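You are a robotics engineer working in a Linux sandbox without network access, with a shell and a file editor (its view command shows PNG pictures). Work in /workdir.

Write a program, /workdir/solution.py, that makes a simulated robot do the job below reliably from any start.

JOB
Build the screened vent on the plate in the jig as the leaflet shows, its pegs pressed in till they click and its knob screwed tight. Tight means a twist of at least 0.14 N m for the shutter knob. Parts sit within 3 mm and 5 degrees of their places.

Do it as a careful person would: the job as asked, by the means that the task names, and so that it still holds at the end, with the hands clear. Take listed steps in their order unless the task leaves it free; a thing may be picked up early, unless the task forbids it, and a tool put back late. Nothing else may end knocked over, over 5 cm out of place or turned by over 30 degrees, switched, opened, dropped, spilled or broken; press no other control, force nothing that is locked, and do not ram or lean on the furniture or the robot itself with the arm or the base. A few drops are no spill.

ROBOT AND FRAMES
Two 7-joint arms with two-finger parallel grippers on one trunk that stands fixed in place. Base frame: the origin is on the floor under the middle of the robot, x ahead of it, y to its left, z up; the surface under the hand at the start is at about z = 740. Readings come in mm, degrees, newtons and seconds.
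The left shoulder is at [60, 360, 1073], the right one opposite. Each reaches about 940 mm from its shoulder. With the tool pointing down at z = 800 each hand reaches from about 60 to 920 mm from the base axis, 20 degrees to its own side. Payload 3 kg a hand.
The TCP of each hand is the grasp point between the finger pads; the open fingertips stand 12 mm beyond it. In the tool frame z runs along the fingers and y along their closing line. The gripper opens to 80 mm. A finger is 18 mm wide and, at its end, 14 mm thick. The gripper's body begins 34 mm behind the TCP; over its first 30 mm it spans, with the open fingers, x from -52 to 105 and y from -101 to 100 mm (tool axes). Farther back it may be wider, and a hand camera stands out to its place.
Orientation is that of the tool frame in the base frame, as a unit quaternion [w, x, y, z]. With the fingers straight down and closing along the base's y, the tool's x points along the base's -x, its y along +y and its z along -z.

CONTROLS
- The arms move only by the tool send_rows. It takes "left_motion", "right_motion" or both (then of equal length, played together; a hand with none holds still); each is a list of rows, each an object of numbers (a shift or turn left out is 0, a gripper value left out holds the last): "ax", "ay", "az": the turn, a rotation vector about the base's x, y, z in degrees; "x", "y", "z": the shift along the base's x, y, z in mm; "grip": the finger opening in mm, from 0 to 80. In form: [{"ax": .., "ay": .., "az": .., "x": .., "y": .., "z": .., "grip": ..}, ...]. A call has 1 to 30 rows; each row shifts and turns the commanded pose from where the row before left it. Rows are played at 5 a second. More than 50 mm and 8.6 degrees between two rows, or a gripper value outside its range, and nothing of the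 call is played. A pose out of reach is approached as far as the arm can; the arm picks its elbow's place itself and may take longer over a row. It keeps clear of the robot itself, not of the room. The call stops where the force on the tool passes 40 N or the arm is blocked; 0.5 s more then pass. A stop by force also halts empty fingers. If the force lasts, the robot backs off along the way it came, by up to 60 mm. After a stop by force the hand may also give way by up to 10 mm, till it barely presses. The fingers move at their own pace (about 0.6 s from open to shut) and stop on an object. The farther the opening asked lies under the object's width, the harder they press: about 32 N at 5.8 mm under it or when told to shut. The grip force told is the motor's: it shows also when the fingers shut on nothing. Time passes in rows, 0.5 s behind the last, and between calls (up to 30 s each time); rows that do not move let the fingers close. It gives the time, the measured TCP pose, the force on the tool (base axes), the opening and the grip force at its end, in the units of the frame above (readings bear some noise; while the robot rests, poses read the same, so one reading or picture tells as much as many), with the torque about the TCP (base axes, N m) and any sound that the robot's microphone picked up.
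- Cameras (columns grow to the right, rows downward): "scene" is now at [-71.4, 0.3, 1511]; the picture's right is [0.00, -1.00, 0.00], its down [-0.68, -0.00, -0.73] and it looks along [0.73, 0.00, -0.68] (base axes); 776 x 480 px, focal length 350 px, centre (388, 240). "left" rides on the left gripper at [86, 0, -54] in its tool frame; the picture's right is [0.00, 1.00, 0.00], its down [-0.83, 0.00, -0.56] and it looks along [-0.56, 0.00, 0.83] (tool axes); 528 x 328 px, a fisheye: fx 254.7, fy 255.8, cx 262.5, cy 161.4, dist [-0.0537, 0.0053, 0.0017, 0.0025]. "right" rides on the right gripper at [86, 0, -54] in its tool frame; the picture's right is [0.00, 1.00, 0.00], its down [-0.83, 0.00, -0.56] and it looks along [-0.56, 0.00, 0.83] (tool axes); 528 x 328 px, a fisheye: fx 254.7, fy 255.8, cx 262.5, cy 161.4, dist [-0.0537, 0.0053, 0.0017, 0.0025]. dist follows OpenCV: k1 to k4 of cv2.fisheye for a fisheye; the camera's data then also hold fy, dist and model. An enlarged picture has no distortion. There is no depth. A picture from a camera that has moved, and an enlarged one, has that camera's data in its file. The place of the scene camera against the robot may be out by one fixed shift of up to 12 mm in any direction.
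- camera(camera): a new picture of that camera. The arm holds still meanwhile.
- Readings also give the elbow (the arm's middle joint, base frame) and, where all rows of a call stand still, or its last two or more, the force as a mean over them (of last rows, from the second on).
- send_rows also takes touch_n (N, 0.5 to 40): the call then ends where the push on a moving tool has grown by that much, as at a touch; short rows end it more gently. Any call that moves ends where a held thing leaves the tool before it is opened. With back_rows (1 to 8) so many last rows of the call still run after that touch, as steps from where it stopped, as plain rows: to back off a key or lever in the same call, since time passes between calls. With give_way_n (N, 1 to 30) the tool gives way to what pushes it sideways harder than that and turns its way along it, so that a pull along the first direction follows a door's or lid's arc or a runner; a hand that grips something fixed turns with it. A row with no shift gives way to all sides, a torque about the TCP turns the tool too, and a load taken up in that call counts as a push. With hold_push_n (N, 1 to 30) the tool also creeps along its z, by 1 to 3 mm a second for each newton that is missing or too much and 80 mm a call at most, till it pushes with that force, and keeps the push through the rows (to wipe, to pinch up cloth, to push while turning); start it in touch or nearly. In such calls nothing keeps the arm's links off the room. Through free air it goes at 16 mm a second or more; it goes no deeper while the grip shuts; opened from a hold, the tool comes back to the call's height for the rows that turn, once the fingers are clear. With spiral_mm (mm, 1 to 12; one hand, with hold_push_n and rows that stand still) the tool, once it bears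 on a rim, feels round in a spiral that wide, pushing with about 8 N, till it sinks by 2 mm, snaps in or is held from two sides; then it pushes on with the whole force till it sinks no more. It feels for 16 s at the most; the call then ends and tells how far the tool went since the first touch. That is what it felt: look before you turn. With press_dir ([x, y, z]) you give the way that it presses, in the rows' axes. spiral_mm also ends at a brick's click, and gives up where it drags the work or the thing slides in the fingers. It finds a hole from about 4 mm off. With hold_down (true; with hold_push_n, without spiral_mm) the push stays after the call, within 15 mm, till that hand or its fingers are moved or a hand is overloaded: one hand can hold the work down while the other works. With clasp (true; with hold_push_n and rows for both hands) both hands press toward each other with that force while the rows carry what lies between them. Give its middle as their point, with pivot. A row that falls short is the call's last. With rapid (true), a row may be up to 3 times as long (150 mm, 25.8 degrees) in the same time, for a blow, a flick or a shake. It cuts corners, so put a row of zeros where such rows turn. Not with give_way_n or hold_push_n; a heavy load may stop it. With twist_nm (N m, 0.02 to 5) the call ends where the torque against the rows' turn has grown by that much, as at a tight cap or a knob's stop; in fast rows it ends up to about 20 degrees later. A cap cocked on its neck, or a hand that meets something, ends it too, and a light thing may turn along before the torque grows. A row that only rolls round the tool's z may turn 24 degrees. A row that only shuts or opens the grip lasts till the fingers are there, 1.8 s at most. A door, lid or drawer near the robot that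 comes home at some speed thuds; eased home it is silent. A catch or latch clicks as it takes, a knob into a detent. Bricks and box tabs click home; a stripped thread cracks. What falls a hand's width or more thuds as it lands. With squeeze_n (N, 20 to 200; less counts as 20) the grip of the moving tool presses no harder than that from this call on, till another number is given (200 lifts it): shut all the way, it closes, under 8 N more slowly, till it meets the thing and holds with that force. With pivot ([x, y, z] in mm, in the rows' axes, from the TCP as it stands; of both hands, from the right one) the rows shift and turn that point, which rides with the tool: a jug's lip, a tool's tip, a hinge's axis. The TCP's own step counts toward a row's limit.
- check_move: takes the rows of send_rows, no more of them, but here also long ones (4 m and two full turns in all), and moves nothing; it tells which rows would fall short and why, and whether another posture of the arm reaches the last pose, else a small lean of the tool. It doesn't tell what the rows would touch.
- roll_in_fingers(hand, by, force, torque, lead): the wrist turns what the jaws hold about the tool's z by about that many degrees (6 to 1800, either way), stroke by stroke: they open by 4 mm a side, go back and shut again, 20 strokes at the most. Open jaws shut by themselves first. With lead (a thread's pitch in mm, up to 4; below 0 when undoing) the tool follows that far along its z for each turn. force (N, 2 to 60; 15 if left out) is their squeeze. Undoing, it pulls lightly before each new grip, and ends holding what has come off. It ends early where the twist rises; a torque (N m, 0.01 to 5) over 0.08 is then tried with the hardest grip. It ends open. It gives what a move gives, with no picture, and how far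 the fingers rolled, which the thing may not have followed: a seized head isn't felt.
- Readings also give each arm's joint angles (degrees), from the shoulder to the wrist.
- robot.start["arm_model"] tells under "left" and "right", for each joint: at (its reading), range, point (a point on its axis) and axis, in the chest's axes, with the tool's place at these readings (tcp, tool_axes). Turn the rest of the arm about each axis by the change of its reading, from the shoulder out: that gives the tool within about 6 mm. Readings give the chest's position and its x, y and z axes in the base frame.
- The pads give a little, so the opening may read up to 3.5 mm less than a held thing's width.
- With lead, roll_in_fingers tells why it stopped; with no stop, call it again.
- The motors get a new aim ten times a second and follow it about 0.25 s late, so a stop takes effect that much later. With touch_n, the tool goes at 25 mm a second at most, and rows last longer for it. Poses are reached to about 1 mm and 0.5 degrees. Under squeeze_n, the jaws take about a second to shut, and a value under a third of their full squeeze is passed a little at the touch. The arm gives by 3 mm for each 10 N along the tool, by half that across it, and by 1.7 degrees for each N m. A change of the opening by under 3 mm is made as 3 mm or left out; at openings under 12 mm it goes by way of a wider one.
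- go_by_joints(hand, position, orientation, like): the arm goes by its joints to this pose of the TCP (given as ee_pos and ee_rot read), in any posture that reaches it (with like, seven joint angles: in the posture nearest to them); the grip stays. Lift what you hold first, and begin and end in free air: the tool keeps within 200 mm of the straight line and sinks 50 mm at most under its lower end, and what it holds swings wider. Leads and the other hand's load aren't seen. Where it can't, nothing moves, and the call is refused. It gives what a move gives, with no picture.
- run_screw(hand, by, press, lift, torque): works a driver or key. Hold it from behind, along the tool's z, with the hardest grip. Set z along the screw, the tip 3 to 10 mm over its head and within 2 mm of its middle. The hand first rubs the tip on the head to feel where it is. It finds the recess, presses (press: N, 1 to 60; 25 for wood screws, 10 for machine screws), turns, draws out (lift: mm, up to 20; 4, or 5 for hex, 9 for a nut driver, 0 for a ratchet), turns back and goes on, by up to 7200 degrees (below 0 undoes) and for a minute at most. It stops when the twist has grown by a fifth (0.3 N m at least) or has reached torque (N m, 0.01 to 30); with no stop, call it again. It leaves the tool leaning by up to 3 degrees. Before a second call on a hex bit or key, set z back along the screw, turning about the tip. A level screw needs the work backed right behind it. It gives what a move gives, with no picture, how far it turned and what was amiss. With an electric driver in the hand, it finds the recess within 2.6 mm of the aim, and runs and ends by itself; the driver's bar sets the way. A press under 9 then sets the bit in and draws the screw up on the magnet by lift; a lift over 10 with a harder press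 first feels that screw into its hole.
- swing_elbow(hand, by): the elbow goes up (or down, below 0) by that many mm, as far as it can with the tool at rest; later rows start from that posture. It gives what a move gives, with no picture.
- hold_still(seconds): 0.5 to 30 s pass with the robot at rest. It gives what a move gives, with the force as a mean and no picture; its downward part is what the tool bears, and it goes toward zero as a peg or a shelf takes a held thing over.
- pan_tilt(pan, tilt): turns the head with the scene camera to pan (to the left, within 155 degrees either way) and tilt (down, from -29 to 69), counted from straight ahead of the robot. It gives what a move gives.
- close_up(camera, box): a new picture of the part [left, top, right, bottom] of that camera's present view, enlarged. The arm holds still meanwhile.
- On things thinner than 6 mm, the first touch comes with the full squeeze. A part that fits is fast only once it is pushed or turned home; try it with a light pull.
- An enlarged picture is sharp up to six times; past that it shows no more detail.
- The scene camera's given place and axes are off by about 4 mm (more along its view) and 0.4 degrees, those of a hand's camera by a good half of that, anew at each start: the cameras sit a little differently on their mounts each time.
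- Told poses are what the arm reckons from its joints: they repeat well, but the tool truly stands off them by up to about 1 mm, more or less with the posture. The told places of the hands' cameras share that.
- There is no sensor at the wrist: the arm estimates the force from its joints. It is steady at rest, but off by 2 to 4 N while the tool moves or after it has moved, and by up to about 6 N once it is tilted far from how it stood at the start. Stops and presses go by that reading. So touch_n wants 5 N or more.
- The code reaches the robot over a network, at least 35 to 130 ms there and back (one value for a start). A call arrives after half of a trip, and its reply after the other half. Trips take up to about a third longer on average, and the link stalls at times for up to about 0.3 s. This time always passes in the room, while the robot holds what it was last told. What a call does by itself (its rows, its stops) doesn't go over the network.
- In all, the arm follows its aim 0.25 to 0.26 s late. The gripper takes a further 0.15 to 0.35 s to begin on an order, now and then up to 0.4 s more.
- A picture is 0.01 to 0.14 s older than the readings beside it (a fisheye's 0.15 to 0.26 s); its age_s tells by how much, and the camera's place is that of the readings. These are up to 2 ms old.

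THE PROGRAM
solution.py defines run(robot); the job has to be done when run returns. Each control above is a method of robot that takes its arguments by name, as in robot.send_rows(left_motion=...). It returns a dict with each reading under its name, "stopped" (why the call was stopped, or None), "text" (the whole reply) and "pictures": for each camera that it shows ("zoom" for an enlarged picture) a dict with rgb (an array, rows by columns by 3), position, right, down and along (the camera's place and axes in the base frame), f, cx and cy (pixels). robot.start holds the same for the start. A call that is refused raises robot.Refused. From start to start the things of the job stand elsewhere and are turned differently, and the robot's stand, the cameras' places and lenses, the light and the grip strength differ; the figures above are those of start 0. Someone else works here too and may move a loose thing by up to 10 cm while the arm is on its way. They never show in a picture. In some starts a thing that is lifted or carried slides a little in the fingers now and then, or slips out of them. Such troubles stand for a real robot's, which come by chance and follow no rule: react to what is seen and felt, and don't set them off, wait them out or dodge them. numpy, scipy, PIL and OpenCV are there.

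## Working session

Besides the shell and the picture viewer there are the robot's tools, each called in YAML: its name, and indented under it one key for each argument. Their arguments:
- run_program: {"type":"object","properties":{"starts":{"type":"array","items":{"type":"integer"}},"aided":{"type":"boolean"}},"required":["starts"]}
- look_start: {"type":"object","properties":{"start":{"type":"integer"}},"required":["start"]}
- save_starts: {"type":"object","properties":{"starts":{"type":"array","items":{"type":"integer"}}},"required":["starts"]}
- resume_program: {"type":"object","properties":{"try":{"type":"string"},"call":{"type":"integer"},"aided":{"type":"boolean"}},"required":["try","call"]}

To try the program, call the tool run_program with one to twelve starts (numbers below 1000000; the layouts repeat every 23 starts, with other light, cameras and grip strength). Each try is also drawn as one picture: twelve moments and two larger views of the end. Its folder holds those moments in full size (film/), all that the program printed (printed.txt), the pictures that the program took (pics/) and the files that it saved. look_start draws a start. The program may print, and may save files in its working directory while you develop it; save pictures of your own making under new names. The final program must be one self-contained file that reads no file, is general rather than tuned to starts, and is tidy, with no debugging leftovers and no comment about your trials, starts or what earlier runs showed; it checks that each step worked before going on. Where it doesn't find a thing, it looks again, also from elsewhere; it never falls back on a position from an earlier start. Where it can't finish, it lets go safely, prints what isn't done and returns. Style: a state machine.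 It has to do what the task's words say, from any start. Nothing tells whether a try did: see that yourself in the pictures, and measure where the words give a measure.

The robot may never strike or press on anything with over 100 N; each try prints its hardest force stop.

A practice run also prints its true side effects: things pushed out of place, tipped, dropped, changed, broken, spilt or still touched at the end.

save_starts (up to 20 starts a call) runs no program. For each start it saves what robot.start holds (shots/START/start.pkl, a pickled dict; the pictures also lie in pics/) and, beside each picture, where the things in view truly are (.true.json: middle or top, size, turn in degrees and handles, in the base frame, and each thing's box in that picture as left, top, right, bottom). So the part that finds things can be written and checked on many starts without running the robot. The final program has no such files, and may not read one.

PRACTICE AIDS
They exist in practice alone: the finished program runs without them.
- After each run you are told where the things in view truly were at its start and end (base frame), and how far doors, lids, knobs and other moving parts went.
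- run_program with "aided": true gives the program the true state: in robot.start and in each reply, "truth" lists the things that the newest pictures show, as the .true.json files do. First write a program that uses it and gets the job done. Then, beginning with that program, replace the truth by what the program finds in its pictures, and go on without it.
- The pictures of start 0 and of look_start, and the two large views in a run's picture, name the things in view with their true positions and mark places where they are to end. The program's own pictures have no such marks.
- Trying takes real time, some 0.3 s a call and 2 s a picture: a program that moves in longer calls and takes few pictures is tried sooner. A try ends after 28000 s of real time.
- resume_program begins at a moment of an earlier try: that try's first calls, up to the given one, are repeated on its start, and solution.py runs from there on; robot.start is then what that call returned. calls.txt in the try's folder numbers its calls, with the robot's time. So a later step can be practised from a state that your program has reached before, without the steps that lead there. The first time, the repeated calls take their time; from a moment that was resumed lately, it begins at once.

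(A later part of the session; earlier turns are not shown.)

```bash
cd /workdir; cat src/e_*.py src/f_*.py
```

```text
# ---------------------------------------------------------------- what stands on the bench

TABLE_HEIGHT = 740.0
TABLE = Boxes.spanning((250, 1400, -900, 900, 640, TABLE_HEIGHT))
HEADROOM = Boxes.spanning((250, 1400, -900, 900, 640, TABLE_HEIGHT + 28))
WORK_MIDDLE, WORK_HALF = np.array([700, 0, TABLE_HEIGHT]), np.array([310, 580])


class Habit(NamedTuple):
    """How a shape lies: its heights and tilt, the yaws that look different, and the least score of a true fit."""
    heights: tuple
    tilt: float
    yaws: range
    least_score: float


HABITS = {
    JIG: Habit((PLATE_HIGH,), 0, range(-90, 90, 3), 0.5),
    RACK: Habit((0,), 0, range(0, 180, 3), 0.35),
    STAND: Habit((0,), 0, range(0, 180, 3), 0.3),
    LEAFLET: Habit((0,), 0, range(-30, 31, 3), 0.2),
    SCREEN: Habit((0, 14), 0, range(0, 180, 3), 0.55),
    SHUTTER: Habit((0, 10), 0, range(0, 180, 3), 0.42),
    GUIDE: Habit((0,), 0, range(0, 180, 3), 0.33),
    KNOB: Habit((0,), 0, range(1), 0.5),
    PEG: Habit((8,), 82, range(0, 360, 10), 0.36),
}


def lying(shape, place, yaw):
    """The pose of a shape that lies on the table."""
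    habit = HABITS[shape]
    return pose((*place[:2], TABLE_HEIGHT + habit.heights[0]), turn(Z * yaw) @ turn(Y * habit.tilt))


def square(middle, half):
    return middle + np.array([(a * half, b * half, 0) for a in SIDES for b in SIDES])


def spot(shape, view, middle, half, cell, blockers, count):
    """The likeliest poses of a shape that lies within an area."""
    habit, found = HABITS[shape], []
    for height in habit.heights:
        poses = [raised(lying(shape, (0, 0), yaw), height - habit.heights[0]) for yaw in habit.yaws]
        level = apply(poses[0], shape.boxes.middle[0])[2] if shape is not LEAFLET else TABLE_HEIGHT + 50
        found += detect(shape, view, poses, middle, half, level, cell, blockers, count)
    return sorted(found, key=lambda entry: -entry[0])[:count]


def settle(shape, start, views, blockers):
    """Fits a shape that lies level or leans on something, whichever way round."""
    level = pose(start[:3, 3], lying(shape, (0, 0), heading(start[:3, 1]) - 90)[:3, :3])
    levels = [level, turned(level, Z * 180, level[:3, 3])] if shape is GUIDE else [level]
    flat = best_of(fit(shape, t, views, blockers, (5, 5, 3, 0, 0, 5)) for t in levels)
    if shape in (JIG, RACK, STAND):
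        return flat
    pitches, rolls = ((-20, 0, 10), (0,)) if shape is PEG else ((-7, 0, 7), (-6, 0, 6))
    starts = [turned(flat.pose, flat.pose[:3, :3] @ (roll, pitch, 0), flat.pose[:3, 3])
              for pitch in pitches for roll in rolls]
    leaning_fit = best_of(fit(shape, t, views, blockers) for t in [start, *starts])
    return flat if flat.score > leaning_fit.score - 0.04 else leaning_fit


class Thing:
    """A shape at a pose. Until it has been seen from close by, the pose is rough."""

    def __init__(self, shape, t):
        self.shape, self.pose, self.rough, self.built_in = shape, t, True, False

    @property
    def boxes(self):
        return self.shape.boxes.at(self.pose)

    @property
    def corners(self):
        return self.boxes.corners().reshape(-1, 3)

    @property
    def middle(self):
        return self.corners.mean(0)

    def put(self, t):
        """Takes the pose; a turned part's frame is spun so that its y axis is level."""
        level = np.cross(Z, t[:3, 2])
        if len(self.shape.profile) and np.linalg.norm(level) > 0.2:
            t = pose(t[:3, 3], np.column_stack([np.cross(unit(level), t[:3, 2]), unit(level), t[:3, 2]]))
        self.pose = t


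class Bench:
    """The things on the bench, and the looking that finds them."""

    def __init__(self, link):
        self.link, self.things = link, []
        self.hands = [Hand(link, "left"), Hand(link, "right")]
        self.scene_camera = camera_pose(link.lenses["scene"])
        self.scene_shift = np.zeros(3)

    def all(self, shape):
        return [thing for thing in self.things if thing.shape is shape]

    def standing(self, without):
        return [thing for thing in self.things if thing not in (*without, *(hand.part for hand in self.hands))]

    def boxes(self, *without):
        return sum((thing.boxes for thing in self.standing(without)), NOTHING)

    def blockers(self, *without):
        """The boxes that are known to block the sight."""
        return sum((thing.shape.screens.at(thing.pose) if len(thing.shape.screens) else thing.boxes
                    for thing in self.standing(without) if not thing.rough), NOTHING)

    def park(self, hand):
        if apart(hand.aim, hand.home)[0] > 20:
            hand.travel(hand.home, self.boxes() + HEADROOM)

    def travel(self, hand, target):
        """Brings a hand to a pose over the bench, with the other one out of the way."""
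        self.park(next(other for other in self.hands if other is not hand))
        hand.travel(target, self.boxes() + HEADROOM)

    def nearest_hand(self, point):
        return min(self.hands, key=lambda hand: np.linalg.norm(point - hand.shoulder))

    def look_down(self, point, half, aside=0.0):
        """A view from above of a square about the point; aside swings the camera sideways about it."""
        hand = self.nearest_hand(point)
        distance, toward = max(190.0, 2.1 * half), hand.outward(point)
        first_lean = np.clip((np.linalg.norm((point - hand.shoulder)[:2]) - 500) / 10, 0, 30)
        for lean, slant in itertools.product((first_lean, 38), (22, 12, 2)):
            rotation = leaning(toward + 180 + 20 * hand.sign, lean, toward)
            eye = point - distance * rotation @ turn(-Y * slant) @ Z + aside * hand.sign * direction(toward + 90)
            target = pose(eye - rotation @ CAMERA_MOUNT[:3, 3], rotation)
            if np.isfinite(hand.strain(target)[0]):
                break
        if hand.gap < 70:
            hand.grip(80)
        self.travel(hand, target)
        return hand.look(square(point, half))

    def recognise(self, thing, view, half):
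        """The best fit of the thing within some distance of where it was."""
        shape, blockers = thing.shape, self.blockers(thing)
        cell = 1.0 if len(shape.profile) else 2.0
        starts = [t for _, t in spot(shape, view, thing.pose[:3, 3], (half, half), cell, blockers, 3)]
        return best_of(settle(shape, t, [view], blockers) for t in [thing.pose, *starts])

    def measure(self, thing):
        """Looks at a thing from two sides, where it was last seen; tells whether it is there."""
        half, least = thing.shape.radius + 15, HABITS[thing.shape].least_score
        first = self.look_down(thing.middle, half)
        found = self.recognise(thing, first, 25)
        if found.score < least:
            return False
        views = [first, self.look_down(Thing(thing.shape, found.pose).middle, half, aside=90)]
        found = settle(thing.shape, found.pose, views, self.blockers(thing))
        if found.score < 0.8 * least:
            return False
        thing.put(found.pose)
        thing.rough = False
        level = lying(thing.shape, thing.pose[:3, 3], heading(thing.pose[:3, 1]) - 90)
        if np.all(np.less(apart(level, thing.pose), (2.8, 0.5))):
            thing.put(fit(thing.shape, level, views, self.blockers(thing), (3, 3, 0, 0, 0, 2)).pose)
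        return True

    def adopt(self, shape, t):
        """Checks a guess from close by, and keeps the thing if it is there."""
        thing = Thing(shape, t)
        if any(np.linalg.norm(other.middle - thing.middle) < 14 for other in self.all(shape)):
            return False
        if self.measure(thing) and all(np.linalg.norm(other.middle - thing.middle) > 8 for other in self.all(shape)):
            self.things.append(thing)
            return True
        return False

    def scene_view(self, middle, half):
        for hand in self.hands:
            self.park(hand)
        corners = middle + np.array([(a * half[0], b * half[1], 0) for a in SIDES for b in SIDES])
        picture = self.link.zoom("scene", shifted(self.scene_camera, self.scene_shift), corners)
        return View(picture, shifted(camera_pose(picture), self.scene_shift))

    def guesses(self, shape, views, count):
        """Likely poses of a shape in the scene camera's views, given with the areas that they cover; best first."""
        small, blockers, found = len(shape.profile) > 0, self.boxes(), []
        tilt = 4 if shape in (SHUTTER, PEG) else 0
        for view, middle, half in views:
            for score, t in spot(shape, view, middle, half, 1.5 if small else 3.0, blockers, 4):
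                better = fit(shape, t, [view], blockers, (6, 6, 0, tilt, tilt, 5), 2.5 if small else 6)
                found.append((score * better.score, better.pose))
        return [t for _, t in sorted(found, key=lambda entry: -entry[0])[:count]]

    def overview(self):
        return [(self.scene_view(WORK_MIDDLE, WORK_HALF), WORK_MIDDLE, WORK_HALF)]

    def tiles(self):
        half = WORK_HALF / (2, 4)
        middles = [WORK_MIDDLE + (a * half[0], b * half[1], 0) for a in SIDES for b in (-3, -1, 1, 3)]
        return [(self.scene_view(middle, half + 20), middle, half + 5) for middle in middles]

    def sweep(self, shape, wanted, around):
        """Searches the bench with the hands' cameras, outward from a point."""
        places = [np.array([x, y, TABLE_HEIGHT + 10]) for x in (430, 590, 750, 910) for y in range(-510, 511, 170)]
        for place in sorted(places, key=lambda place: np.linalg.norm(place - around)):
            if len(self.all(shape)) >= wanted:
                return
            view, blockers = self.look_down(place, 75 + shape.radius), self.blockers()
            for _, t in spot(shape, view, place, (90, 90), 1.2 if len(shape.profile) else 2.5, blockers, 3):
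                found = settle(shape, t, [view], blockers)
                if found.score > HABITS[shape].least_score and len(self.all(shape)) < wanted:
                    self.adopt(shape, found.pose)

    def search(self, shape, wanted, around, views=None):
        """Looks for things of a shape until the wanted number is known: first with the head, then with the hands."""
        if len(self.all(shape)) < wanted:
            views = views or (self.tiles() if len(shape.profile) else self.overview())
            for t in self.guesses(shape, views, wanted - len(self.all(shape)) + 2):
                if len(self.all(shape)) < wanted:
                    self.adopt(shape, t)
        self.sweep(shape, wanted, around)
        return len(self.all(shape)) >= wanted

    def locate(self, thing):
        """Measures a thing anew, and searches for it if it is no longer where it was."""
        if self.measure(thing):
            return
        place = self.things.index(thing)
        self.things.remove(thing)
        if not self.search(thing.shape, len(self.all(thing.shape)) + 1, thing.middle):
            raise Trouble(f"a {thing.shape.name} was not found")
        thing.pose = self.things.pop().pose
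        self.things.insert(place, thing)

    def survey(self):
        """Finds the fixtures and the parts."""
        self.things, self.scene_shift = [], np.zeros(3)
        views = self.overview()
        for shape in (JIG, RACK, SCREEN, SHUTTER, GUIDE, GUIDE, STAND):
            self.things += [Thing(shape, t) for t in self.guesses(shape, views, 1)]
        jig, rough_place = self.things[0], self.things[0].pose[:3, 3]
        behind = [(views[0][0], rough_place + 160 * X, (110, 220))]
        self.things += [Thing(LEAFLET, t) for t in self.guesses(LEAFLET, behind, 1)]
        if not self.measure(jig):
            raise Trouble("the jig was not found")
        self.scene_shift = (jig.pose[:3, 3] - rough_place) * [1, 1, 0]
        for thing in self.things[1:]:
            thing.pose = shifted(thing.pose, self.scene_shift)
        for thing in sorted(self.things[1:], key=lambda thing: (thing.shape is STAND, thing.middle[1])):
            if thing.shape is not LEAFLET and not self.measure(thing) and thing.shape not in (RACK, STAND):
                self.things.remove(thing)
        views = self.tiles()
        self.search(KNOB, 1, jig.middle, views)
        self.search(PEG, 4, jig.middle - 80 * X, views)

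# ---------------------------------------------------------------- grasps

TIP_CENTRE, TIP_RADIUS = np.array([0, 0, 7.0]), 4.5
BODY = PALM + WRIST + CAMERA_BODY


class Grasps(NamedTuple):
    """Tool poses in a part's frame, the part's width there, the opening to come with, and what each costs."""
    tools: np.ndarray
    widths: np.ndarray
    openings: np.ndarray
    costs: np.ndarray

    @classmethod
    def of(cls, entries):
        return cls(*(np.array(column) for column in zip(*entries)))

    def best(self, costs, count):
        """The cheapest few at the given costs."""
        order = np.argsort(costs)[:count]
        order = order[np.isfinite(costs[order])]
        return Grasps(self.tools[order], self.widths[order], self.openings[order], costs[order])


class Plan(NamedTuple):
    """Which hand takes a part how, and the pose that it is to bring it to."""
    cost: float = np.inf
    hand: Hand = None
    grasp: np.ndarray = None
    width: float = 0.0
    opening: float = 0.0
    goal: np.ndarray = None


def cheapest(plans):
    return min(plans, key=lambda plan: plan.cost, default=Plan())


def fingertips_at(point, rotation):
    """The tool pose that has the lowest line of the pads at the point."""
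    drop = TIP_RADIUS + 4.25 * abs(rotation[2, 0])
    return pose(np.add(point, Z * drop) - rotation @ TIP_CENTRE, rotation)


def bar_grasps(shape, depths, rolls=(0,)):
    """Grasps across a long part's width, leaning about the closing line.

    The first depth is the best, and so are grasps from which the hand's camera looks down on an end of the part.
    """
    length, width, high = 2 * shape.boxes.half[0]
    entries = []
    for share, lean, flip, depth, roll in itertools.product(
            np.linspace(-0.36, 0.36, 9), range(-40, 41, 10), (0, 180), depths, rolls):
        tool = fingertips_at((share * length, 0, high - depth), turn(X * roll) @ turn(Y * lean) @ turn(Z * flip) @ DOWN)
        marks = apply(inverse(tool @ CAMERA_MOUNT), [(side * (length / 2 - 25), 0, high) for side in SIDES])
        blind = not any(abs(down) < 0.68 * ahead for _, down, ahead in marks) or (tool @ CAMERA_MOUNT)[2, 3] < 55
        cost = (share / 0.25) ** 2 + (lean / 28) ** 2 + (roll / 6) ** 2 + 2 * (1 - depth / depths[0]) + 1.5 * blind
        entries += [(tool, width, width + slack, cost + (slack < 8)) for slack in (5, 9)]
    return Grasps.of(entries)


def round_grasps(height, width, leans):
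    """Grasps of something round that stands upright, with the fingertips at the given height."""
    return Grasps.of((fingertips_at(Z * height, turn(Z * yaw) @ turn(Y * lean) @ DOWN), width, width + slack,
                      (lean / 28) ** 2 + (slack < 8))
                     for yaw in range(0, 360, 15) for lean in leans for slack in (6, 12))


def peg_grasps_to_insert():
    """Grasps of the head that slant toward the tip, with the camera behind the head."""
    back = inverse(lying(PEG, (0, 0), 0))
    return Grasps.of((back @ fingertips_at((-1, 0, TABLE_HEIGHT + 1.5), turn(Y * lean) @ turn(Z * 180) @ DOWN),
                      16, 16 + slack, ((lean - 28) / 8) ** 2 + (slack < 8))
                     for lean in (22, 28, 32) for slack in (6, 10))


def peg_grasps_to_carry(peg):
    """Grasps of a lying peg by its head, by its shank or by its two ends."""
    entries, back = [], inverse(peg)
    along = heading(peg[:3, 2])
    for (z, width, depth, yaw), skew, lean, flip, slack in itertools.product(
            ((0, 16, 6, 0), (0, 16, 3.5, 0), (-13, 8, 4.3, 0), (-20, 8, 3.3, 0), (-15, PEG_LONG, 4, 90)),
            (-20, 0, 20), (-45, -30, -15, 0, 15, 30, 45), (0, 180), (6, 10)):
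        if skew == 0 or width < PEG_LONG:
            rotation = turn(Z * (along + yaw + skew)) @ turn(Y * lean) @ turn(Z * flip) @ DOWN
            entries.append((back @ fingertips_at(apply(peg, Z * z) - Z * depth, rotation), width,
                            width + slack + abs(skew) / 4,
                            (lean / 28) ** 2 + (skew / 14) ** 2 + (slack < 8) + 1.5 * (depth < 6)))
    return Grasps.of(entries)


def rate(hand, grasps, t, obstacles, own):
    """The cost of each grasp of a part at pose t, by reach and clearance; infinite where it cannot be made."""
    tools = t @ grasps.tools
    costs = hand.strain(tools) if len(tools) else np.zeros(0)
    for opening in np.unique(grasps.openings):
        some = np.isfinite(costs) & (grasps.openings == opening)
        if some.any():
            fingers = finger_boxes(opening)
            below = fingers.clearance(tools[some], obstacles, 1)
            aside = fingers.clearance(raised(tools[some], 4), obstacles, 4)
            body = BODY.clearance(tools[some], obstacles + own.at(t), 14)
            costs[some] += np.where((below > 0.1) & (aside > 0.8) & (body > 2.5),
                                    0.7 * (4 - aside) + ((14 - body) / 8) ** 2, np.inf)
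    return costs


def pointing_poses():
    """Poses of the shut fingers with their lowest point at the origin."""
    rotations = [(turn(Z * yaw) @ turn(Y * lean) @ DOWN, lean)
                 for yaw in range(0, 360, 15) for lean in (-30, -20, -12, 0, 12, 20, 30, 40)]
    return Grasps.of((shifted(fingertips_at(np.zeros(3), rotation), rotation[:, 0] * [4.25, 4.25, 0] * np.sign(lean)),
                      0, 0, (lean / 20) ** 2) for rotation, lean in rotations)
```

```bash
cd /workdir; cat src/g_*.py; cat dev/harness.py dev/core.py dev/lg dev/ed.py dev/pics.py
```

```text
# ---------------------------------------------------------------- taking and putting down

HOVER = 45.0
STAGING_COST = 4.0
STAGES = [np.array([x, y, TABLE_HEIGHT]) for x in (480, 420, 540) for y in range(-330, 331, 55)]


def grasps_to_carry(part):
    if part.shape is PEG:
        return peg_grasps_to_carry(part.pose)
    if part.shape is KNOB:
        return round_grasps(19, 31, range(-45, 46, 15))
    depths = {SCREEN: (4.2,), SHUTTER: (9.5, 7), GUIDE: (14, 9, 5)}[part.shape]
    return bar_grasps(part.shape, depths, (0,) if part.shape is SCREEN else (0, -8, 8, -14, 14))


class Handling:
    """Plans and makes the moves that bring a part from one place to another."""

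    def __init__(self, bench):
        self.bench = bench

    def rate(self, hand, grasps, part, t):
        return rate(hand, grasps, t, self.bench.boxes(part) + TABLE, part.shape.boxes)

    def endings(self, part, grasps, goals):
        """For each hand, each grasp's least cost at the goals (pairs of pose and cost), and which goal that is."""
        table = {hand: np.array([self.rate(hand, grasps, part, t) + cost for t, cost in goals])
                 for hand in self.bench.hands}
        return {hand: (grasps.costs + costs.min(0), costs.argmin(0)) for hand, costs in table.items()}

    def plan_direct(self, part, grasps, goals, endings):
        plans = []
        for hand, (costs, which) in endings.items():
            costs = costs + self.rate(hand, grasps, part, part.pose)
            i = costs.argmin()
            plans.append(Plan(costs[i], hand, grasps.tools[i], grasps.widths[i], grasps.openings[i],
                              goals[which[i]][0]))
        return cheapest(plans)

    def free_stages(self, part):
        """Poses on the table, near the robot, where the part would lie well clear of everything."""
        yaws = range(0, 360, 30) if part.shape is not KNOB else (0,)
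        others, places = self.bench.boxes(part), []
        for place in sorted(STAGES, key=lambda place: abs(place[1] - part.middle[1] / 2) + 3 * abs(place[0] - 480)):
            poses = np.array([lying(part.shape, place, yaw) for yaw in yaws])
            poses = poses[part.shape.boxes.clearance(poses, others, 50) >= 50]
            places += [poses] if len(poses) else []
        return places

    def plan_by_stages(self, part, grasps, endings):
        """The best move to a free place from which the part can be taken on to its goal."""
        carry = grasps_to_carry(part)
        firsts = {hand: carry.best(carry.costs + self.rate(hand, carry, part, part.pose), 40)
                  for hand in self.bench.hands}
        lasts = {hand: grasps.best(costs, 25) for hand, (costs, _) in endings.items()}
        plans = []
        for rank, poses in enumerate(self.free_stages(part)[:14]):
            for t in poses:
                onward = min(np.min(last.costs + self.rate(hand, last, part, t), initial=np.inf)
                             for hand, last in lasts.items())
                for hand, first in firsts.items():
                    if np.isfinite(onward) and len(first.costs):
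                        costs = first.costs + self.rate(hand, first, part, t)
                        i = costs.argmin()
                        cost = costs[i] + onward + 0.1 * rank + apart(part.pose, t)[1] / 400
                        plans.append(Plan(cost, hand, first.tools[i], first.widths[i], first.openings[i], t))
            if rank >= 2 and np.isfinite(cheapest(plans).cost):
                break
        return cheapest(plans)

    def see_thing(self, view, thing, expected, hand=None):
        """Fits a standing thing in one view, close to where it is expected."""
        small = len(thing.shape.profile) > 0
        freedom = (3, 3, 0.3, 0.2, 0.2, 4) if small else (3, 3, 2 if thing.shape is SCREEN else 0.1, 0.05, 0.05, 2)
        held = hand.load.at(view.tool).grown(1) if hand else NOTHING
        return fit(thing.shape, expected, [view], self.bench.blockers(thing) + held, freedom)

    def see_held(self, hand, margin=8):
        """Measures how the part sits in the fingers; gives the view."""
        hand.check_hold()
        view = hand.look(hand.load.at(hand.tool).grown(margin).corners())
        shape, expected = hand.part.shape, view.tool @ inverse(hand.grasp)
        freedom = (3, 1, 3, 1, 4, 1) if shape not in (PEG, KNOB) else (1.5, 0.5, 1.5, 0.1, 0.1, 0.1)
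        seen = fit(shape, expected, [view], NOTHING, freedom, 2.5, view.tool[:3, :3])
        log('   held', fmt(seen), 'moved', fmt(inverse(expected) @ seen.pose))
        if seen.share > 0.7 * HABITS[shape].least_score:
            hand.grasp = inverse(seen.pose) @ view.tool
        return view

    def pick(self, part, plan):
        """Takes a part and lifts it a little; false if it no longer lay as planned."""
        hand = plan.hand
        if hand.gap < 70:
            hand.grip(80)
        self.bench.travel(hand, raised(part.pose @ plan.grasp, HOVER))
        around = part.boxes.grown(8).corners()
        view = hand.look(around)
        seen = self.see_thing(view, part, part.pose)
        if seen.share < 0.8 * HABITS[part.shape].least_score or apart(seen.pose, part.pose)[0] > 5:
            return False
        hand.grip(plan.opening)
        target = seen.pose @ plan.grasp
        hand.shift(view.tool, raised(target, 12), 12, touch_n=12)
        if hand.correct(target, 2.5, touch_n=9):
            raise Trouble(f"the fingers met something beside the {part.shape.name}")
        for _ in range(3 * (part.shape is SCREEN)):
            view = hand.look(around)
            seen = self.see_thing(view, part, seen.pose)
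            target = seen.pose @ plan.grasp
            lack = target[:3, 3] - view.tool[:3, 3]
            if abs(lack[2]) < 0.5 and np.linalg.norm(lack) < 1.2:
                break
            hand.shift(view.tool, shifted(view.tool, 0.8 * lack), 2, touch_n=9)
        hand.grip(0)
        if not -4 < hand.gap - plan.width < 2.5:
            raise Trouble(f"the fingers missed the {part.shape.name}")
        hand.part, hand.grasp = part, plan.grasp
        stopped = hand.move(raised(hand.aim, 25), 6)
        if stopped:
            raise Trouble(stopped)
        self.see_held(hand)
        return True

    def let_go(self, hand, opening):
        part = hand.part
        part.put(hand.tool @ inverse(hand.grasp))
        hand.part = None
        hand.grip(opening)
        hand.move(raised(hand.aim, HOVER), 12)

    def set_down(self, plan):
        """Lays the held part on the table at the plan's goal."""
        hand, part = plan.hand, plan.hand.part
        target = plan.goal @ hand.grasp
        self.bench.travel(hand, raised(target, HOVER))
        hand.correct(raised(target, 8), 12)
        hand.correct(target, 1.5, touch_n=6)
        self.let_go(hand, plan.opening + 4)
        part.pose = plan.goal

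    def recover(self, hand):
        """Gets a hand clear after a step that did not work; what it still holds goes back to where it lay."""
        part = hand.part
        if part and hand.gap < 3:
            last = hand.tool @ inverse(hand.grasp)
            hand.part, part.pose = None, raised(last, part.pose[2, 3] - last[2, 3])
        if not hand.part and 0.5 < hand.gap < 70:
            hand.grip(hand.gap + 6)
        if hand.tool[2, 3] < TABLE_HEIGHT + 130:
            hand.move(raised(hand.aim, HOVER), 10)
        if hand.part:
            self.set_down(Plan(hand=hand, opening=hand.gap + 6, goal=part.pose))

    def stage(self, part, plan):
        if self.pick(part, plan):
            self.set_down(plan)

    def fetch(self, part, grasps, goals):
        """Takes a part so that it can go to one of the goals, laying it down and taking it anew if that is better."""
        endings = self.endings(part, grasps, goals)
        for attempt in range(6):
            self.bench.locate(part)
            direct = self.plan_direct(part, grasps, goals, endings)
            floor = min(costs.min() for costs, _ in endings.values())
            staged = Plan()
            if direct.cost > floor + STAGING_COST * (1 + attempt):
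                staged = self.plan_by_stages(part, grasps, endings)
            if staged.cost + STAGING_COST < direct.cost:
                self.stage(part, staged)
            elif np.isinf(direct.cost):
                raise Trouble(f"the {part.shape.name} cannot be taken where it lies")
            elif self.pick(part, direct):
                return direct
        raise Trouble(f"the {part.shape.name} could not be taken")

    def clear_away(self, part, grasps, goals):
        """Moves a part to a free place from which it can go on to one of the goals."""
        self.bench.locate(part)
        plan = self.plan_by_stages(part, grasps, self.endings(part, grasps, goals))
        if np.isinf(plan.cost):
            raise Trouble(f"the {part.shape.name} cannot be taken where it lies")
        self.stage(part, plan)

    def line_up(self, hand, base, goal, tolerance):
        """Brings the held part to a pose given in the frame of a standing thing, seeing both in one picture."""
        seen = base.pose
        for attempt in range(4):
            view = self.see_held(hand, 25)
            seen = self.see_thing(view, base, seen, hand).pose
            target = seen @ goal @ hand.grasp
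            corners = hand.load.corners().reshape(-1, 3)
            lack = apply(target, corners) - apply(view.tool, corners)
            log('   lack', lack.mean(0).round(2), np.abs(lack).max(0).round(2))
            if np.abs(lack / (1, 1, 2)).max() < tolerance:
                return
            stopped = hand.shift(view.tool, between(view.tool, target, 1 if attempt == 0 else 0.8)[0], 4, touch_n=10)
            if stopped:
                raise Trouble(stopped)

    def lower(self, hand, floor, pace=1.5, beyond=7.0):
        """Lowers the held part till it bears; gives how far its origin then is above the floor."""
        def height():
            return (hand.tool @ inverse(hand.grasp))[2, 3] - floor

        hand.move(raised(hand.aim, -max(height(), 0) - beyond), pace, touch_n=6)
        hand.check_hold()
        log('   height', round(height(), 1))
        return height()

    def plan_at(self, t, grasps, without=()):
        """The best of the grasps, with either hand, of something that stays where it is."""
        obstacles, plans = self.bench.boxes(*without) + TABLE, []
        for hand in self.bench.hands:
            costs = grasps.costs + rate(hand, grasps, t, obstacles, NOTHING)
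            i = costs.argmin()
            plans.append(Plan(costs[i], hand, grasps.tools[i], grasps.widths[i], grasps.openings[i], t))
        if np.isinf(cheapest(plans).cost):
            raise Trouble("the fingers cannot get there")
        return cheapest(plans)
"""dev only: logs calls, draws fits, saves state for resume"""
import sys,time,pickle,os,traceback,contextlib
import core
from core import *
LOG=open('log.txt','w',buffering=1); N=[0]; DRAWN=[]; DEPTH=[0]; TRUTH=[None]
def log(*a): print('%4d'%N[0],' '*DEPTH[0],*a,file=LOG)
core.log=log
def fmt(a):
    if isinstance(a,np.ndarray):
        if a.shape==(4,4): return '<%.1f %.1f %.1f y%.1f z%s>'%(*a[:3,3],heading(a[:3,1])-90,np.round(a[:3,2],2).tolist())
        return str(np.round(a,1).tolist()) if a.size<7 else 'arr'
    if isinstance(a,Thing): return a.shape.name+fmt(a.pose)
    if isinstance(a,Shape): return a.name
    if isinstance(a,Hand): return a.side
    if isinstance(a,Fit): return 'Fit %.2f/%.2f %s'%(a.score,a.share,fmt(a.pose))
    if isinstance(a,Plan): return 'Plan %.1f %s g%s op%.0f goal%s'%(a.cost,fmt(a.hand),fmt(a.grasp),a.opening,fmt(a.goal))
    if isinstance(a,(float,np.floating)): return '%.2f'%a
    if isinstance(a,(bool,np.bool_,int,str,type(None))): return str(a)
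    if isinstance(a,(list,tuple)) and len(a)<4 and type(a) in (list,tuple): return '['+', '.join(map(fmt,a))+']'
    return '.'
class Proxy:
    def __init__(s,r): s.r=r; s.start=r.start; s.Refused=r.Refused
    def __getattr__(s,n):
        if n.startswith('__') or n=='r': raise AttributeError(n)
        def f(**k):
            N[0]+=1; r=getattr(s.r,n)(**k)
            if n!='close_up':
                h='left' if 'left_motion' in k or k.get('hand')=='left' else 'right'
                o={a:b for a,b in k.items() if not a.endswith('motion')}
                extra=[l for l in r['text'].split('\n') if not l.startswith(('left_','right_','clock','chest','head','left joints','right joints')) and l.strip()]
                if o or r['stopped'] or any(w in r['text'] for w in ('heard','click','thud','crack','short')) or VERBOSE:
                    log('  >',n,h,len(k.get(h+'_motion',[])),o,r[h+'_ee_pos'],'F',r[h+'_contact_force'],'T',r[h+'_torque'],'gap',r[h+'_finger_gap'],' | '.join(extra)[:260])
            if 'heard' in r['text'] and not SEEN: SEEN.append(1); log('KEYS',{k:v for k,v in r.items() if not k.startswith(('left','right','chest','text','truth','pictures'))})
            if r.get('truth'): TRUTH[0]=r['truth']
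            return r
        return f
VERBOSE=False; SEEN=[]
def trace(owner,names):
    for n in names.split():
        def mk(f,n):
            def g(*a,**k):
                args=' '.join(fmt(x) for x in list(a)+list(k.values()) if fmt(x)!='.'); t0=time.process_time()
                if n.lower() not in QUIET: log(n,args)
                DEPTH[0]+=1
                try: r=f(*a,**k)
                finally: DEPTH[0]-=1
                if r is not None and fmt(r)!='.': log(' =',n if n in QUIET else '',fmt(r),'(%.0fs)'%(time.process_time()-t0) if time.process_time()-t0>4 else '')
                return r
            return g
        if hasattr(owner,n): setattr(owner,n,mk(getattr(owner,n),n))
QUIET=set('recognise plan_direct plan_by_stages see_held see_thing'.split())
_fit=core.fit
def fit2(shape,start,views,blockers=NOTHING,*a,**k):
    F=_fit(shape,start,views,blockers,*a,**k)
    for v in views:
        b=v.__dict__.setdefault('best',{})
        if shape.name not in b or F.score>b[shape.name][1].score: b[shape.name]=(shape,F,blockers)
    return F
core.fit=fit2
_init=View.__init__
def flush(keep=0):
    os.makedirs('v',exist_ok=True)
    while len(DRAWN)>keep:
        n,v=DRAWN.pop(0); im=rgb_of(v); txt=str(n)
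        for sh,F,bl in v.__dict__.get('best',{}).values(): draw(im,v,sh,F.pose,blockers=bl); txt+=' %s %.2f'%(sh.name[:3],F.score)
        cv2.imwrite('v/%04d.jpg'%n,label(im,txt)[...,::-1])
        if v.tool is not None: pickle.dump(dict(rgb=rgb_of(v),f=v.f,cx=v.centre[0],cy=v.centre[1],camera=v.camera,tool=v.tool,blockers=(v.blockers.middle,v.blockers.axes,v.blockers.half),best={k:(F.pose,F.score) for k,(s,F,b) in v.__dict__.get('best',{}).items()},truth=v.truth),open('v/%04d.pkl'%n,'wb')) if KEEP else None
KEEP=True
def init2(s,*a,**k): _init(s,*a,**k); s.truth=TRUTH[0]; DRAWN.append((N[0],s)); flush(12)
View.__init__=init2
class P(pickle.Pickler):
    def persistent_id(s,o): return ('S',o.name) if isinstance(o,Shape) else ('R',) if isinstance(o,Proxy) else None
def save(job): P(open('state%d.pkl'%N[0],'wb')).dump(job)
def load(path,n,robot):
    class U(pickle.Unpickler):
        def persistent_load(s,i): return robot if i[0]=='R' else getattr(core,i[1].upper())
    N[0]=n; return U(open('/workdir/runs/%s/state%d.pkl'%(path,n),'rb')).load()
trace(Bench,'measure recognise adopt search sweep survey locate')
trace(Hand,"calibrate"); trace(Handling,"plan_direct plan_by_stages see_thing plan_at pick set_down let_go line_up fetch"); core.fmt=fmt
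@contextlib.contextmanager
def session():
    try: yield
    except Exception: log(traceback.format_exc()); print(traceback.format_exc()[-600:])
    finally: flush()
def truth(name,near=None):
    L=[t for t in TRUTH[0] or [] if name in t['name']]
    if not L: return None
    t=min(L,key=lambda t:np.linalg.norm(np.array(t['centre'])-near)) if near is not None else L[0]
    return '%s yaw%s tilt%s %s'%(t['centre'],t['yaw'],t['tilt'],t['foot_top_z'])
core.truth=truth
def again(j,f,*a):
    for k in range(3):
        try: return f(*a)
        except Trouble as e:
            log('TROUBLE',e)
            for h in j.bench.hands:
                if h.part and h.gap>5: raise
                if h.part:
                    p=h.part; h.part=None; h.move(raised(h.aim,40),12); h.grip(80)

_step=Job.step
def step(s,state):
    s.now=state; log('STATE',state.name); save(s); return _step(s,state)
Job.step=step
def go(robot,run=None,n=None):
  with session():
    if run: j=load(run,n,Proxy(robot)); j.bench.link.readings=robot.start; j.work(j.now)
    else: Job(Proxy(robot)).work()
import glob as _g
for _f in sorted(_g.glob('/workdir/src/[a-z]_*.py')): exec(compile(open(_f).read(),_f,'exec'))
import pickle
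def W(n,im): cv2.imwrite(n,np.ascontiguousarray(im[...,::-1]))
def rgb_of(v): return v.shade.astype('u1')
def draw(im,view,shape,t,col=(255,0,0),blockers=NOTHING):
    p,w=view.outline(shape,t,blockers)
    for u in view.project(p): cv2.circle(im,(int((u[0]-.5)*16),int((u[1]-.5)*16)),14,col,-1,cv2.LINE_AA,4)
    return im
def tile(ims,cols,size=None):
    if size: ims=[cv2.resize(i,(int(i.shape[1]*size/i.shape[0]),size),interpolation=cv2.INTER_AREA) for i in ims]
    H=max(i.shape[0] for i in ims); Wd=max(i.shape[1] for i in ims); M=np.zeros((H*((len(ims)+cols-1)//cols),Wd*cols,3),'u1')
    for k,i in enumerate(ims): M[k//cols*H:k//cols*H+i.shape[0],k%cols*Wd:k%cols*Wd+i.shape[1]]=i
    return M
def label(im,s): cv2.putText(im,s,(4,18),0,0.6,(0,0,255),2); return im
def show(t): return '%7.1f %7.1f %6.1f yaw %6.1f z:%s'%(*t[:3,3],heading(t[:3,0]),np.round(t[:3,2],3))
def campose(z): return pose(z['position'],np.column_stack([z['right'],z['down'],z['along']]))
def calib(zs):
    V=[View(z,np.eye(4)) for z in zs]; sh=finger_shape(80)
    F=max((fit(sh,pose(p),V,freedom=(3,3,4,.25,.25,.25),reach=1.5) for p in itertools.product((-2.5,0,2.5),(-2.5,0,2.5),(-5,0,5))),key=lambda f:f.score)
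    return inverse(fit(sh,F.pose,V,freedom=(3,3,4,.25,.25,.25),reach=.8).pose)
def mkview(z,C=np.eye(4)):
    cam=campose(z)
    if 'tool' not in z: return View(z,cam)
    T=cam@inverse(CAMERA_MOUNT); return View(z,cam@C,(finger_boxes(z['gap']).grown(.7)+PALM[:2]).at(T),T)
np.set_printoptions(suppress=True,linewidth=160)
#!/bin/bash
# lg RUN [from] [to]
cat /workdir/runs/$1*/log.txt | awk -v a=${2:-0} -v b=${3:-99999} '($1+0>=a && $1+0<=b) || $1+0==0' | grep -v -E "locate |measure |=  True|fetch |line_up |^ +[0-9]+ += +Plan|^    [a-z~]|^ +[~^]" | sed -e 's/ z\[-\?0.0, -\?0.0, 1.0\]//g' -e 's/send_rows //' -e 's/  */ /g' | cut -c1-${W:-190}
def sub(f,a,b,n=1):
    f=f if '/' in f else [x for x in __import__('glob').glob('/workdir/src/%s_*.py'%f)][0]
    s=open(f).read(); assert s.count(a)>=1,(f,a); open(f,'w').write(s.replace(a,b) if n==0 else s.replace(a,b,n))
def cut(f,a,z,b):
    "replace from the start of a up to the start of z (or the end)"
    f=f if '/' in f else [x for x in __import__('glob').glob('/workdir/src/%s_*.py'%f)][0]
    s=open(f).read(); i=s.index(a); k=s.index(z,i+1) if z else len(s); open(f,'w').write(s[:i]+b+s[k:])
import sys,glob,os; sys.path.insert(0,'/workdir/dev')
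from core import *
d=glob.glob('/workdir/runs/%s*'%sys.argv[1])[0]; cols=int(sys.argv[2]); size=int(sys.argv[3])
F=sorted(glob.glob(d+'/v/*.jpg')); sel=[]
for a in sys.argv[4:]:
    lo,hi=(a.split('-')+[a])[:2]; sel+=[f for f in F if int(lo)<=int(f[-8:-4])<=int(hi)]
if os.path.exists('/tmp/a.png'): os.remove('/tmp/a.png')
W('/tmp/a.png',tile([cv2.imread(f)[...,::-1] for f in sel],cols,size))
```

```bash
cd /workdir; cat src/h_*.py
```

```text
# ---------------------------------------------------------------- the job

POCKET_DEEP, GUIDE_X, SHUTTER_BACK = 5.5, 39.5, 1.2
PEG_STARTED, PRESS_FORCE = 14.0, 33.0
STUD_TOP, KNOB_STARTED, THREAD_PITCH, STROKE, TWIST = SHUTTER_THICK + STUD_HIGH, 5.5, 1.0, 100.0, 0.3


class State(enum.Enum):
    SURVEY = "finding the jig"
    SCREEN = "the screen"
    SHUTTER = "the shutter"
    CLEAR = "clearing the room round the jig"
    FAR_GUIDE = "the far guide"
    NEAR_GUIDE = "the near guide"
    PEGS = "the pegs"
    KNOB = "the knob"
    TIGHTEN = "tightening the knob"
    CHECK = "the last check"
    DONE = "done"


class Seat:
    """Where a part belongs in the jig's frame, turned by any of the yaws, and the part that was put there."""

    def __init__(self, shape, place, yaws):
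        self.shape, self.place, self.yaws, self.part = shape, np.array(place, float), yaws, None

    def goals(self, plate, shift=(0, 0, 0), tips=(0,)):
        """Poses in which the part may be let go, with their costs; it may be tipped outward where reach asks for it."""
        lift = self.shape.boxes.half[0, 1] * np.sin(np.radians(tips))
        return [(plate @ pose(self.place + shift + Z * up, turn(Y * -tip) @ turn(Z * yaw)), 0.55 * tip)
                for yaw in self.yaws for tip, up in zip(tips, lift)]

    def offsets(self, t):
        """How far the corners of a long part, or the origin of a round one, lie from the seat at pose t."""
        marks = self.shape.boxes.corners()[0] * (len(self.shape.profile) == 0)
        return min((apply(t, marks) - apply(seat, marks) for seat, _ in self.goals(np.eye(4))), key=np.linalg.norm)


class Job:
    """The steps of the job. Each does a piece of work, or sees that it is done, and gives the next state."""

    def __init__(self, robot):
        self.bench = Bench(Link(robot))
        self.handling = Handling(self.bench)
        self.screen = Seat(SCREEN, (0, 0, -POCKET_DEEP), (90, -90))
        self.shutter = Seat(SHUTTER, (0, 0, 0), (90, -90))
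        self.far_guide, self.near_guide = Seat(GUIDE, (GUIDE_X, 0, 0), (-90,)), Seat(GUIDE, (-GUIDE_X, 0, 0), (90,))
        self.pegs = [Seat(PEG, (a * HOLE_X, b * HOLE_Y, GUIDE_THICK + PEG_HEAD / 2), range(0, 360, 10))
                     for a in (1, -1) for b in SIDES]
        self.knob = Seat(KNOB, (0, 0, SHUTTER_THICK), (0,))

    @property
    def jig(self):
        return self.bench.all(JIG)[0]

    def loose(self, shape):
        """The parts of a shape that are not built in; searches for one if none is known."""
        known = self.bench.all(shape)
        if all(part.built_in for part in known) and not self.bench.search(shape, len(known) + 1, self.jig.middle):
            raise Trouble(f"a {shape.name} was not found")
        return [part for part in self.bench.all(shape) if not part.built_in]

    def holds(self, seat, limits, shift=(0, 0, 0)):
        """Looks whether the part that was put on a seat sits there, within the limits along the plate's axes."""
        part = seat.part
        if part is None:
            return False
        views = [self.bench.look_down(apply(self.jig.pose, seat.place), max(seat.shape.radius + 30, 60), aside)
                 for aside in (0, 90)]
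        plate = fit(JIG, self.jig.pose, views, self.bench.blockers(self.jig), (3, 3, 2, 0, 0, 0.3))
        plate = plate.pose if plate.score > 0.25 else self.jig.pose
        blockers = self.bench.blockers(part)
        if len(seat.shape.profile):
            found = best_of(fit(seat.shape, pose(apply(plate, seat.place + Z * up)), views, blockers, (3, 3, 4, 0, 0, 0))
                            for up in (0, 5))
        else:
            found = settle(seat.shape, part.pose, views, blockers)
        offsets = seat.offsets(inverse(plate) @ found.pose) - shift
        log('holds', fmt(found), offsets.min(0).round(1), offsets.max(0).round(1), truth(seat.shape.name, found.pose[:3, 3]))
        part.built_in = found.score > 0.7 * HABITS[seat.shape].least_score and np.all(np.abs(offsets) < limits)
        if part.built_in:
            part.pose = self.jig.pose @ inverse(plate) @ found.pose
        else:
            seat.part = None
        return part.built_in

    def bring(self, seat, grasps, goals):
        """Fetches the handiest part for a seat; gives the plan."""
        def handiness(part):
            plan = self.handling.plan_direct(part, grasps, goals, self.handling.endings(part, grasps, goals))
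            return plan.cost, part.middle[0]

        parts = self.loose(seat.shape)
        return self.handling.fetch(min(parts, key=handiness) if len(parts) > 1 else parts[0], grasps, goals)

    def hover(self, plan, height, tolerance):
        """Holds the part at a height over its goal."""
        self.bench.travel(plan.hand, raised(plan.goal @ plan.hand.grasp, 25))
        self.handling.line_up(plan.hand, self.jig, raised(inverse(self.jig.pose) @ plan.goal, height), tolerance)

    def leave(self, seat, plan):
        seat.part = plan.hand.part
        self.handling.let_go(plan.hand, plan.opening)

    def survey(self):
        for hand in self.bench.hands:
            self.bench.park(hand)
            hand.calibrate()
        self.bench.survey()
        return State.SCREEN

    def fit_screen(self):
        if self.holds(self.screen, (2, 2, 2.6)):
            return State.SHUTTER
        plan = self.bring(self.screen, bar_grasps(SCREEN, (3.2,)), self.screen.goals(self.jig.pose, Z * 4.3))
        self.hover(plan, 6, 0.8)
        self.handling.lower(plan.hand, plan.goal[2, 3])
        plan.hand.rub(2.2 * X, 2.2 * Y, 3)
        self.leave(self.screen, plan)
        return State.SCREEN

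    def fit_shutter(self):
        """The shutter goes down a little toward the robot, which leaves more room for the far guide."""
        if self.holds(self.shutter, (1.4, 2.5, 3), -SHUTTER_BACK * X):
            return State.CLEAR
        plan = self.bring(self.shutter, bar_grasps(SHUTTER, (8, 6)), self.shutter.goals(self.jig.pose, -SHUTTER_BACK * X))
        self.hover(plan, 4, 0.7)
        self.handling.lower(plan.hand, plan.goal[2, 3])
        self.leave(self.shutter, plan)
        return State.SHUTTER

    def peg_task(self, seat):
        return peg_grasps_to_insert(), seat.goals(self.jig.pose, Z * (PEG_LONG - PEG_HEAD - PEG_STARTED))

    def knob_task(self):
        return round_grasps(20, 31, range(-30, 31, 10)), [
            (self.jig.pose @ pose(Z * (STUD_TOP - KNOB_STARTED), turn(Z * yaw)), 0) for yaw in range(0, 360, 45)]

    def clear(self):
        """Small parts beside the jig are moved away while the hand can still get at them."""
        for part in self.bench.all(PEG) + self.bench.all(KNOB):
            if self.jig.boxes.distance(part.middle).min() < 70:
                seat = min(self.pegs, key=lambda seat: np.linalg.norm(apply(self.jig.pose, seat.place) - part.middle))
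                self.handling.clear_away(part, *(self.peg_task(seat) if part.shape is PEG else self.knob_task()))
                return State.CLEAR
        return State.FAR_GUIDE

    def slide_shutter(self, height, width, press):
        """Takes the shutter by its stud or knob and slides it to the middle, then on toward the far guide."""
        part, away = self.shutter.part, self.jig.pose[:3, 0]
        grasps = round_grasps(SHUTTER_THICK + height, width, range(-30, 31, 10))
        plan = self.handling.plan_at(part.pose, grasps, [part, self.knob.part])
        hand = plan.hand
        self.bench.travel(hand, raised(part.pose @ plan.grasp, 30))
        view = hand.look(part.boxes.grown(25).corners())
        seen = self.handling.see_thing(view, part, part.pose).pose
        lack = self.handling.see_thing(view, self.jig, self.jig.pose).pose[:3, 3] - seen[:3, 3]
        hand.grip(plan.opening)
        hand.shift(view.tool, seen @ plan.grasp, 4, touch_n=9)
        hand.grip(0)
        hand.move(shifted(hand.aim, lack * [1, 1, 0]), 1.5, touch_n=9)
        if press:
            hand.move(shifted(hand.aim, press * away), 1.0, touch_n=8)
        hand.grip(plan.opening)
        hand.move(raised(hand.aim, HOVER), 12)
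        part.pose = shifted(part.pose, lack * [1, 1, 0])

    def guide_task(self, seat):
        inward = -np.sign(seat.place[0])
        return bar_grasps(GUIDE, (5.5,)), seat.goals(self.jig.pose, 0.9 * inward * X, (0, 4, 8) if inward < 0 else (0,))

    def take_off_stray_guide(self, seat):
        for part in self.loose(GUIDE):
            if self.jig.boxes.distance(part.middle).min() < 20 and part.middle[2] > self.jig.pose[2, 3]:
                self.handling.clear_away(part, *self.guide_task(seat))

    def put_guide(self, seat):
        plan = self.bring(seat, *self.guide_task(seat))
        hand, (across, along) = plan.hand, self.jig.pose[:3, :2].T
        self.hover(plan, 14, 0.7)
        for sway in (2.5, 3.5, 0):
            if self.handling.lower(hand, plan.goal[2, 3]) < 3:
                hand.move(shifted(hand.aim, 3.5 * np.sign(seat.place[0]) * across), 1.0, touch_n=6)
                self.leave(seat, plan)
                return
            hand.rub(sway * along, 0.2 * sway * across, 3)
        raise Trouble("the guide does not go down between the posts")

    def fit_far_guide(self):
        if self.holds(self.far_guide, (1.8, 2, 2.5)):
            return State.NEAR_GUIDE
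        self.take_off_stray_guide(self.far_guide)
        if not self.holds(self.shutter, (1.7, 3, 3), -SHUTTER_BACK * X):
            return State.SHUTTER
        self.put_guide(self.far_guide)
        return State.FAR_GUIDE

    def fit_near_guide(self):
        if self.holds(self.near_guide, (1.8, 2, 2.5)):
            return State.PEGS
        self.take_off_stray_guide(self.near_guide)
        self.slide_shutter(3, 6, 6)
        self.put_guide(self.near_guide)
        return State.NEAR_GUIDE

    def start_peg(self, seat):
        """Stands a peg in its hole; gives the middle of the hole's mouth."""
        plan = self.bring(seat, *self.peg_task(seat))
        hand, guide = plan.hand, (self.far_guide if seat.place[0] > 0 else self.near_guide).part
        self.bench.travel(hand, shifted(plan.goal @ hand.grasp, 25 * Z - 22 * plan.goal[:3, 0]))
        view = self.handling.see_held(hand, 25)
        seen = self.handling.see_thing(view, guide, guide.pose, hand).pose
        mouth = min((apply(seen, (a * HOLE_Y, GUIDE_HOLE, GUIDE_THICK)) for a in SIDES),
                    key=lambda point: np.linalg.norm(point - plan.goal[:3, 3]))
        target = pose(mouth + Z * (PEG_TIP + 4), plan.goal[:3, :3]) @ hand.grasp
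        hand.shift(view.tool, target, 8, touch_n=8)
        hand.correct(target, 2, touch_n=8)
        for sway in (2, 3.5, 0):
            if self.handling.lower(hand, mouth[2] + PEG_TIP - PEG_STARTED, 2, 3) < PEG_STARTED - 7:
                self.leave(seat, plan)
                return mouth
            hand.rub(sway * X, sway * Y, 2)
        raise Trouble("the peg does not find its hole")

    def press_peg(self, seat, mouth):
        """Presses a peg home with the shut fingers; tells whether it clicked."""
        plan = self.handling.plan_at(pose(mouth + Z * (PEG_HEAD + 0.5)), pointing_poses(), [seat.part])
        hand, tool = plan.hand, plan.goal @ plan.grasp
        self.bench.travel(hand, raised(tool, 40))
        hand.grip(0)
        hand.correct(raised(tool, 26), 5)
        self.bench.link.heard.clear()
        hand.move(raised(hand.aim, -42), 2, touch_n=PRESS_FORCE)
        log('pressed', (hand.tool[:3, 3] - tool[:3, 3]).round(1), self.bench.link.heard)
        hand.move(raised(hand.aim, HOVER), 12)
        return bool(self.bench.link.heard & {"snap", "click"})

    def fit_pegs(self):
        seat = next((seat for seat in self.pegs if not (seat.part and seat.part.built_in)), None)
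        if seat is None:
            return State.KNOB
        if seat.part is None:
            self.start_peg(seat)
        part = seat.part
        clicked = self.press_peg(seat, apply(self.jig.pose, seat.place - Z * PEG_HEAD / 2))
        if not self.holds(seat, (3, 3, 3.5 if clicked else 2)):
            raise Trouble("a peg is not home")
        return State.PEGS

    def fit_knob(self):
        if self.holds(self.knob, (3, 12, 8)):
            return State.TIGHTEN
        plan = self.bring(self.knob, *self.knob_task())
        hand, shutter = plan.hand, self.shutter.part
        goal = pose(Z * (STUD_TOP + 3), shutter.pose[:3, :3].T @ plan.goal[:3, :3])
        self.bench.travel(hand, raised(shutter.pose @ goal @ hand.grasp, 20))
        self.handling.line_up(hand, shutter, goal, 0.6)
        for sway in (1.5, 2.5, 0):
            if self.handling.lower(hand, plan.goal[2, 3], 1.0) < 2.5:
                self.leave(self.knob, plan)
                return State.KNOB
            hand.rub(sway * X, sway * Y, 2.5)
        raise Trouble("the knob does not go onto the stud")

    def plan_strokes(self, knob):
        """The hand, and its grasp in the knob's frame, that can turn the knob through a whole stroke."""
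        grasps, plans = round_grasps(20, 31, range(-24, 25, 6)), []
        for hand in self.bench.hands:
            costs = grasps.costs + sum(self.handling.rate(hand, grasps, self.knob.part, knob @ pose(rotation=turn(-Z * by)))
                                       for by in np.linspace(0, STROKE, 6))
            rolls = np.array([hand.posture(knob @ pose(rotation=turn(-Z * by)) @ grasps.tools)[3] for by in (0, STROKE)])
            costs[np.abs(rolls[1] - rolls[0]) > STROKE + 60] = np.inf
            i = costs.argmin()
            plans.append(Plan(costs[i], hand, grasps.tools[i], 31, grasps.openings[i], knob))
        if np.isinf(cheapest(plans).cost):
            raise Trouble("no hand can turn the knob")
        return cheapest(plans)

    def tighten(self):
        part = self.knob.part
        plan = self.plan_strokes(pose(part.pose[:3, 3]))
        hand, axis = plan.hand, plan.goal[:3, 3]
        self.bench.travel(hand, raised(plan.goal @ plan.grasp, HOVER))
        view = hand.look(part.boxes.grown(60).corners())
        axis = self.handling.see_thing(view, part, part.pose).pose[:3, 3]
        hand.grip(plan.opening)
        hand.shift(view.tool, pose(axis) @ plan.grasp, 5, touch_n=9)
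        seated, firm = self.jig.pose[2, 3] + SHUTTER_THICK, 0
        for stroke in range(45):
            start = pose((*axis[:2], max(axis[2] - stroke * THREAD_PITCH * STROKE / 360, seated))) @ plan.grasp
            hand.correct(start, 30, turn_pace=8.2)
            if apart(hand.tool, start)[0] > 1.2:
                hand.correct(start, 2)
            hand.grip(0)
            if abs(hand.gap - 30) > 3:
                raise Trouble("the fingers missed the knob")
            before, push = hand.tool, 1.5 if stroke < 4 else 0.3
            stopped = hand.follow([shifted(turned(hand.aim, -Z * STROKE * share, axis), -Z * push * share)
                                   for share in np.linspace(0.05, 1, 20)], turn_pace=7.5 if not firm else 2, twist_nm=TWIST)
            log('stroke', stroke, round(apart(before, hand.tool)[1]), truth('knob'), truth('shutter'))
            firm = firm + 1 if stopped and (not firm or apart(before, hand.tool)[1] < 20) else 0
            hand.grip(plan.opening)
            if firm == 2:
                hand.move(raised(hand.aim, HOVER), 12)
                return State.CHECK
        raise Trouble("the knob does not get tight")

    def check(self):
        for seat in (self.shutter, self.far_guide, self.near_guide, *self.pegs, self.knob):
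            log('CHECK', self.holds(seat, (3, 3, 3)))
        return State.DONE

    def recover(self):
        for hand in self.bench.hands:
            self.handling.recover(hand)

    def step(self, state):
        return {State.SURVEY: self.survey, State.SCREEN: self.fit_screen, State.SHUTTER: self.fit_shutter,
                State.CLEAR: self.clear, State.FAR_GUIDE: self.fit_far_guide, State.NEAR_GUIDE: self.fit_near_guide,
                State.PEGS: self.fit_pegs, State.KNOB: self.fit_knob, State.TIGHTEN: self.tighten,
                State.CHECK: self.check}[state]()

    def work(self, state=State.SURVEY):
        visits = collections.Counter()
        while state is not State.DONE and visits[state] < 10:
            visits[state] += 1
            try:
                state = self.step(state)
            except Trouble as trouble:
                print(f"{state.value}: {trouble}")
                log('TROUBLE', trouble)
                self.recover()
        for hand in self.bench.hands:
            self.bench.park(hand)
        print(state.value)
```

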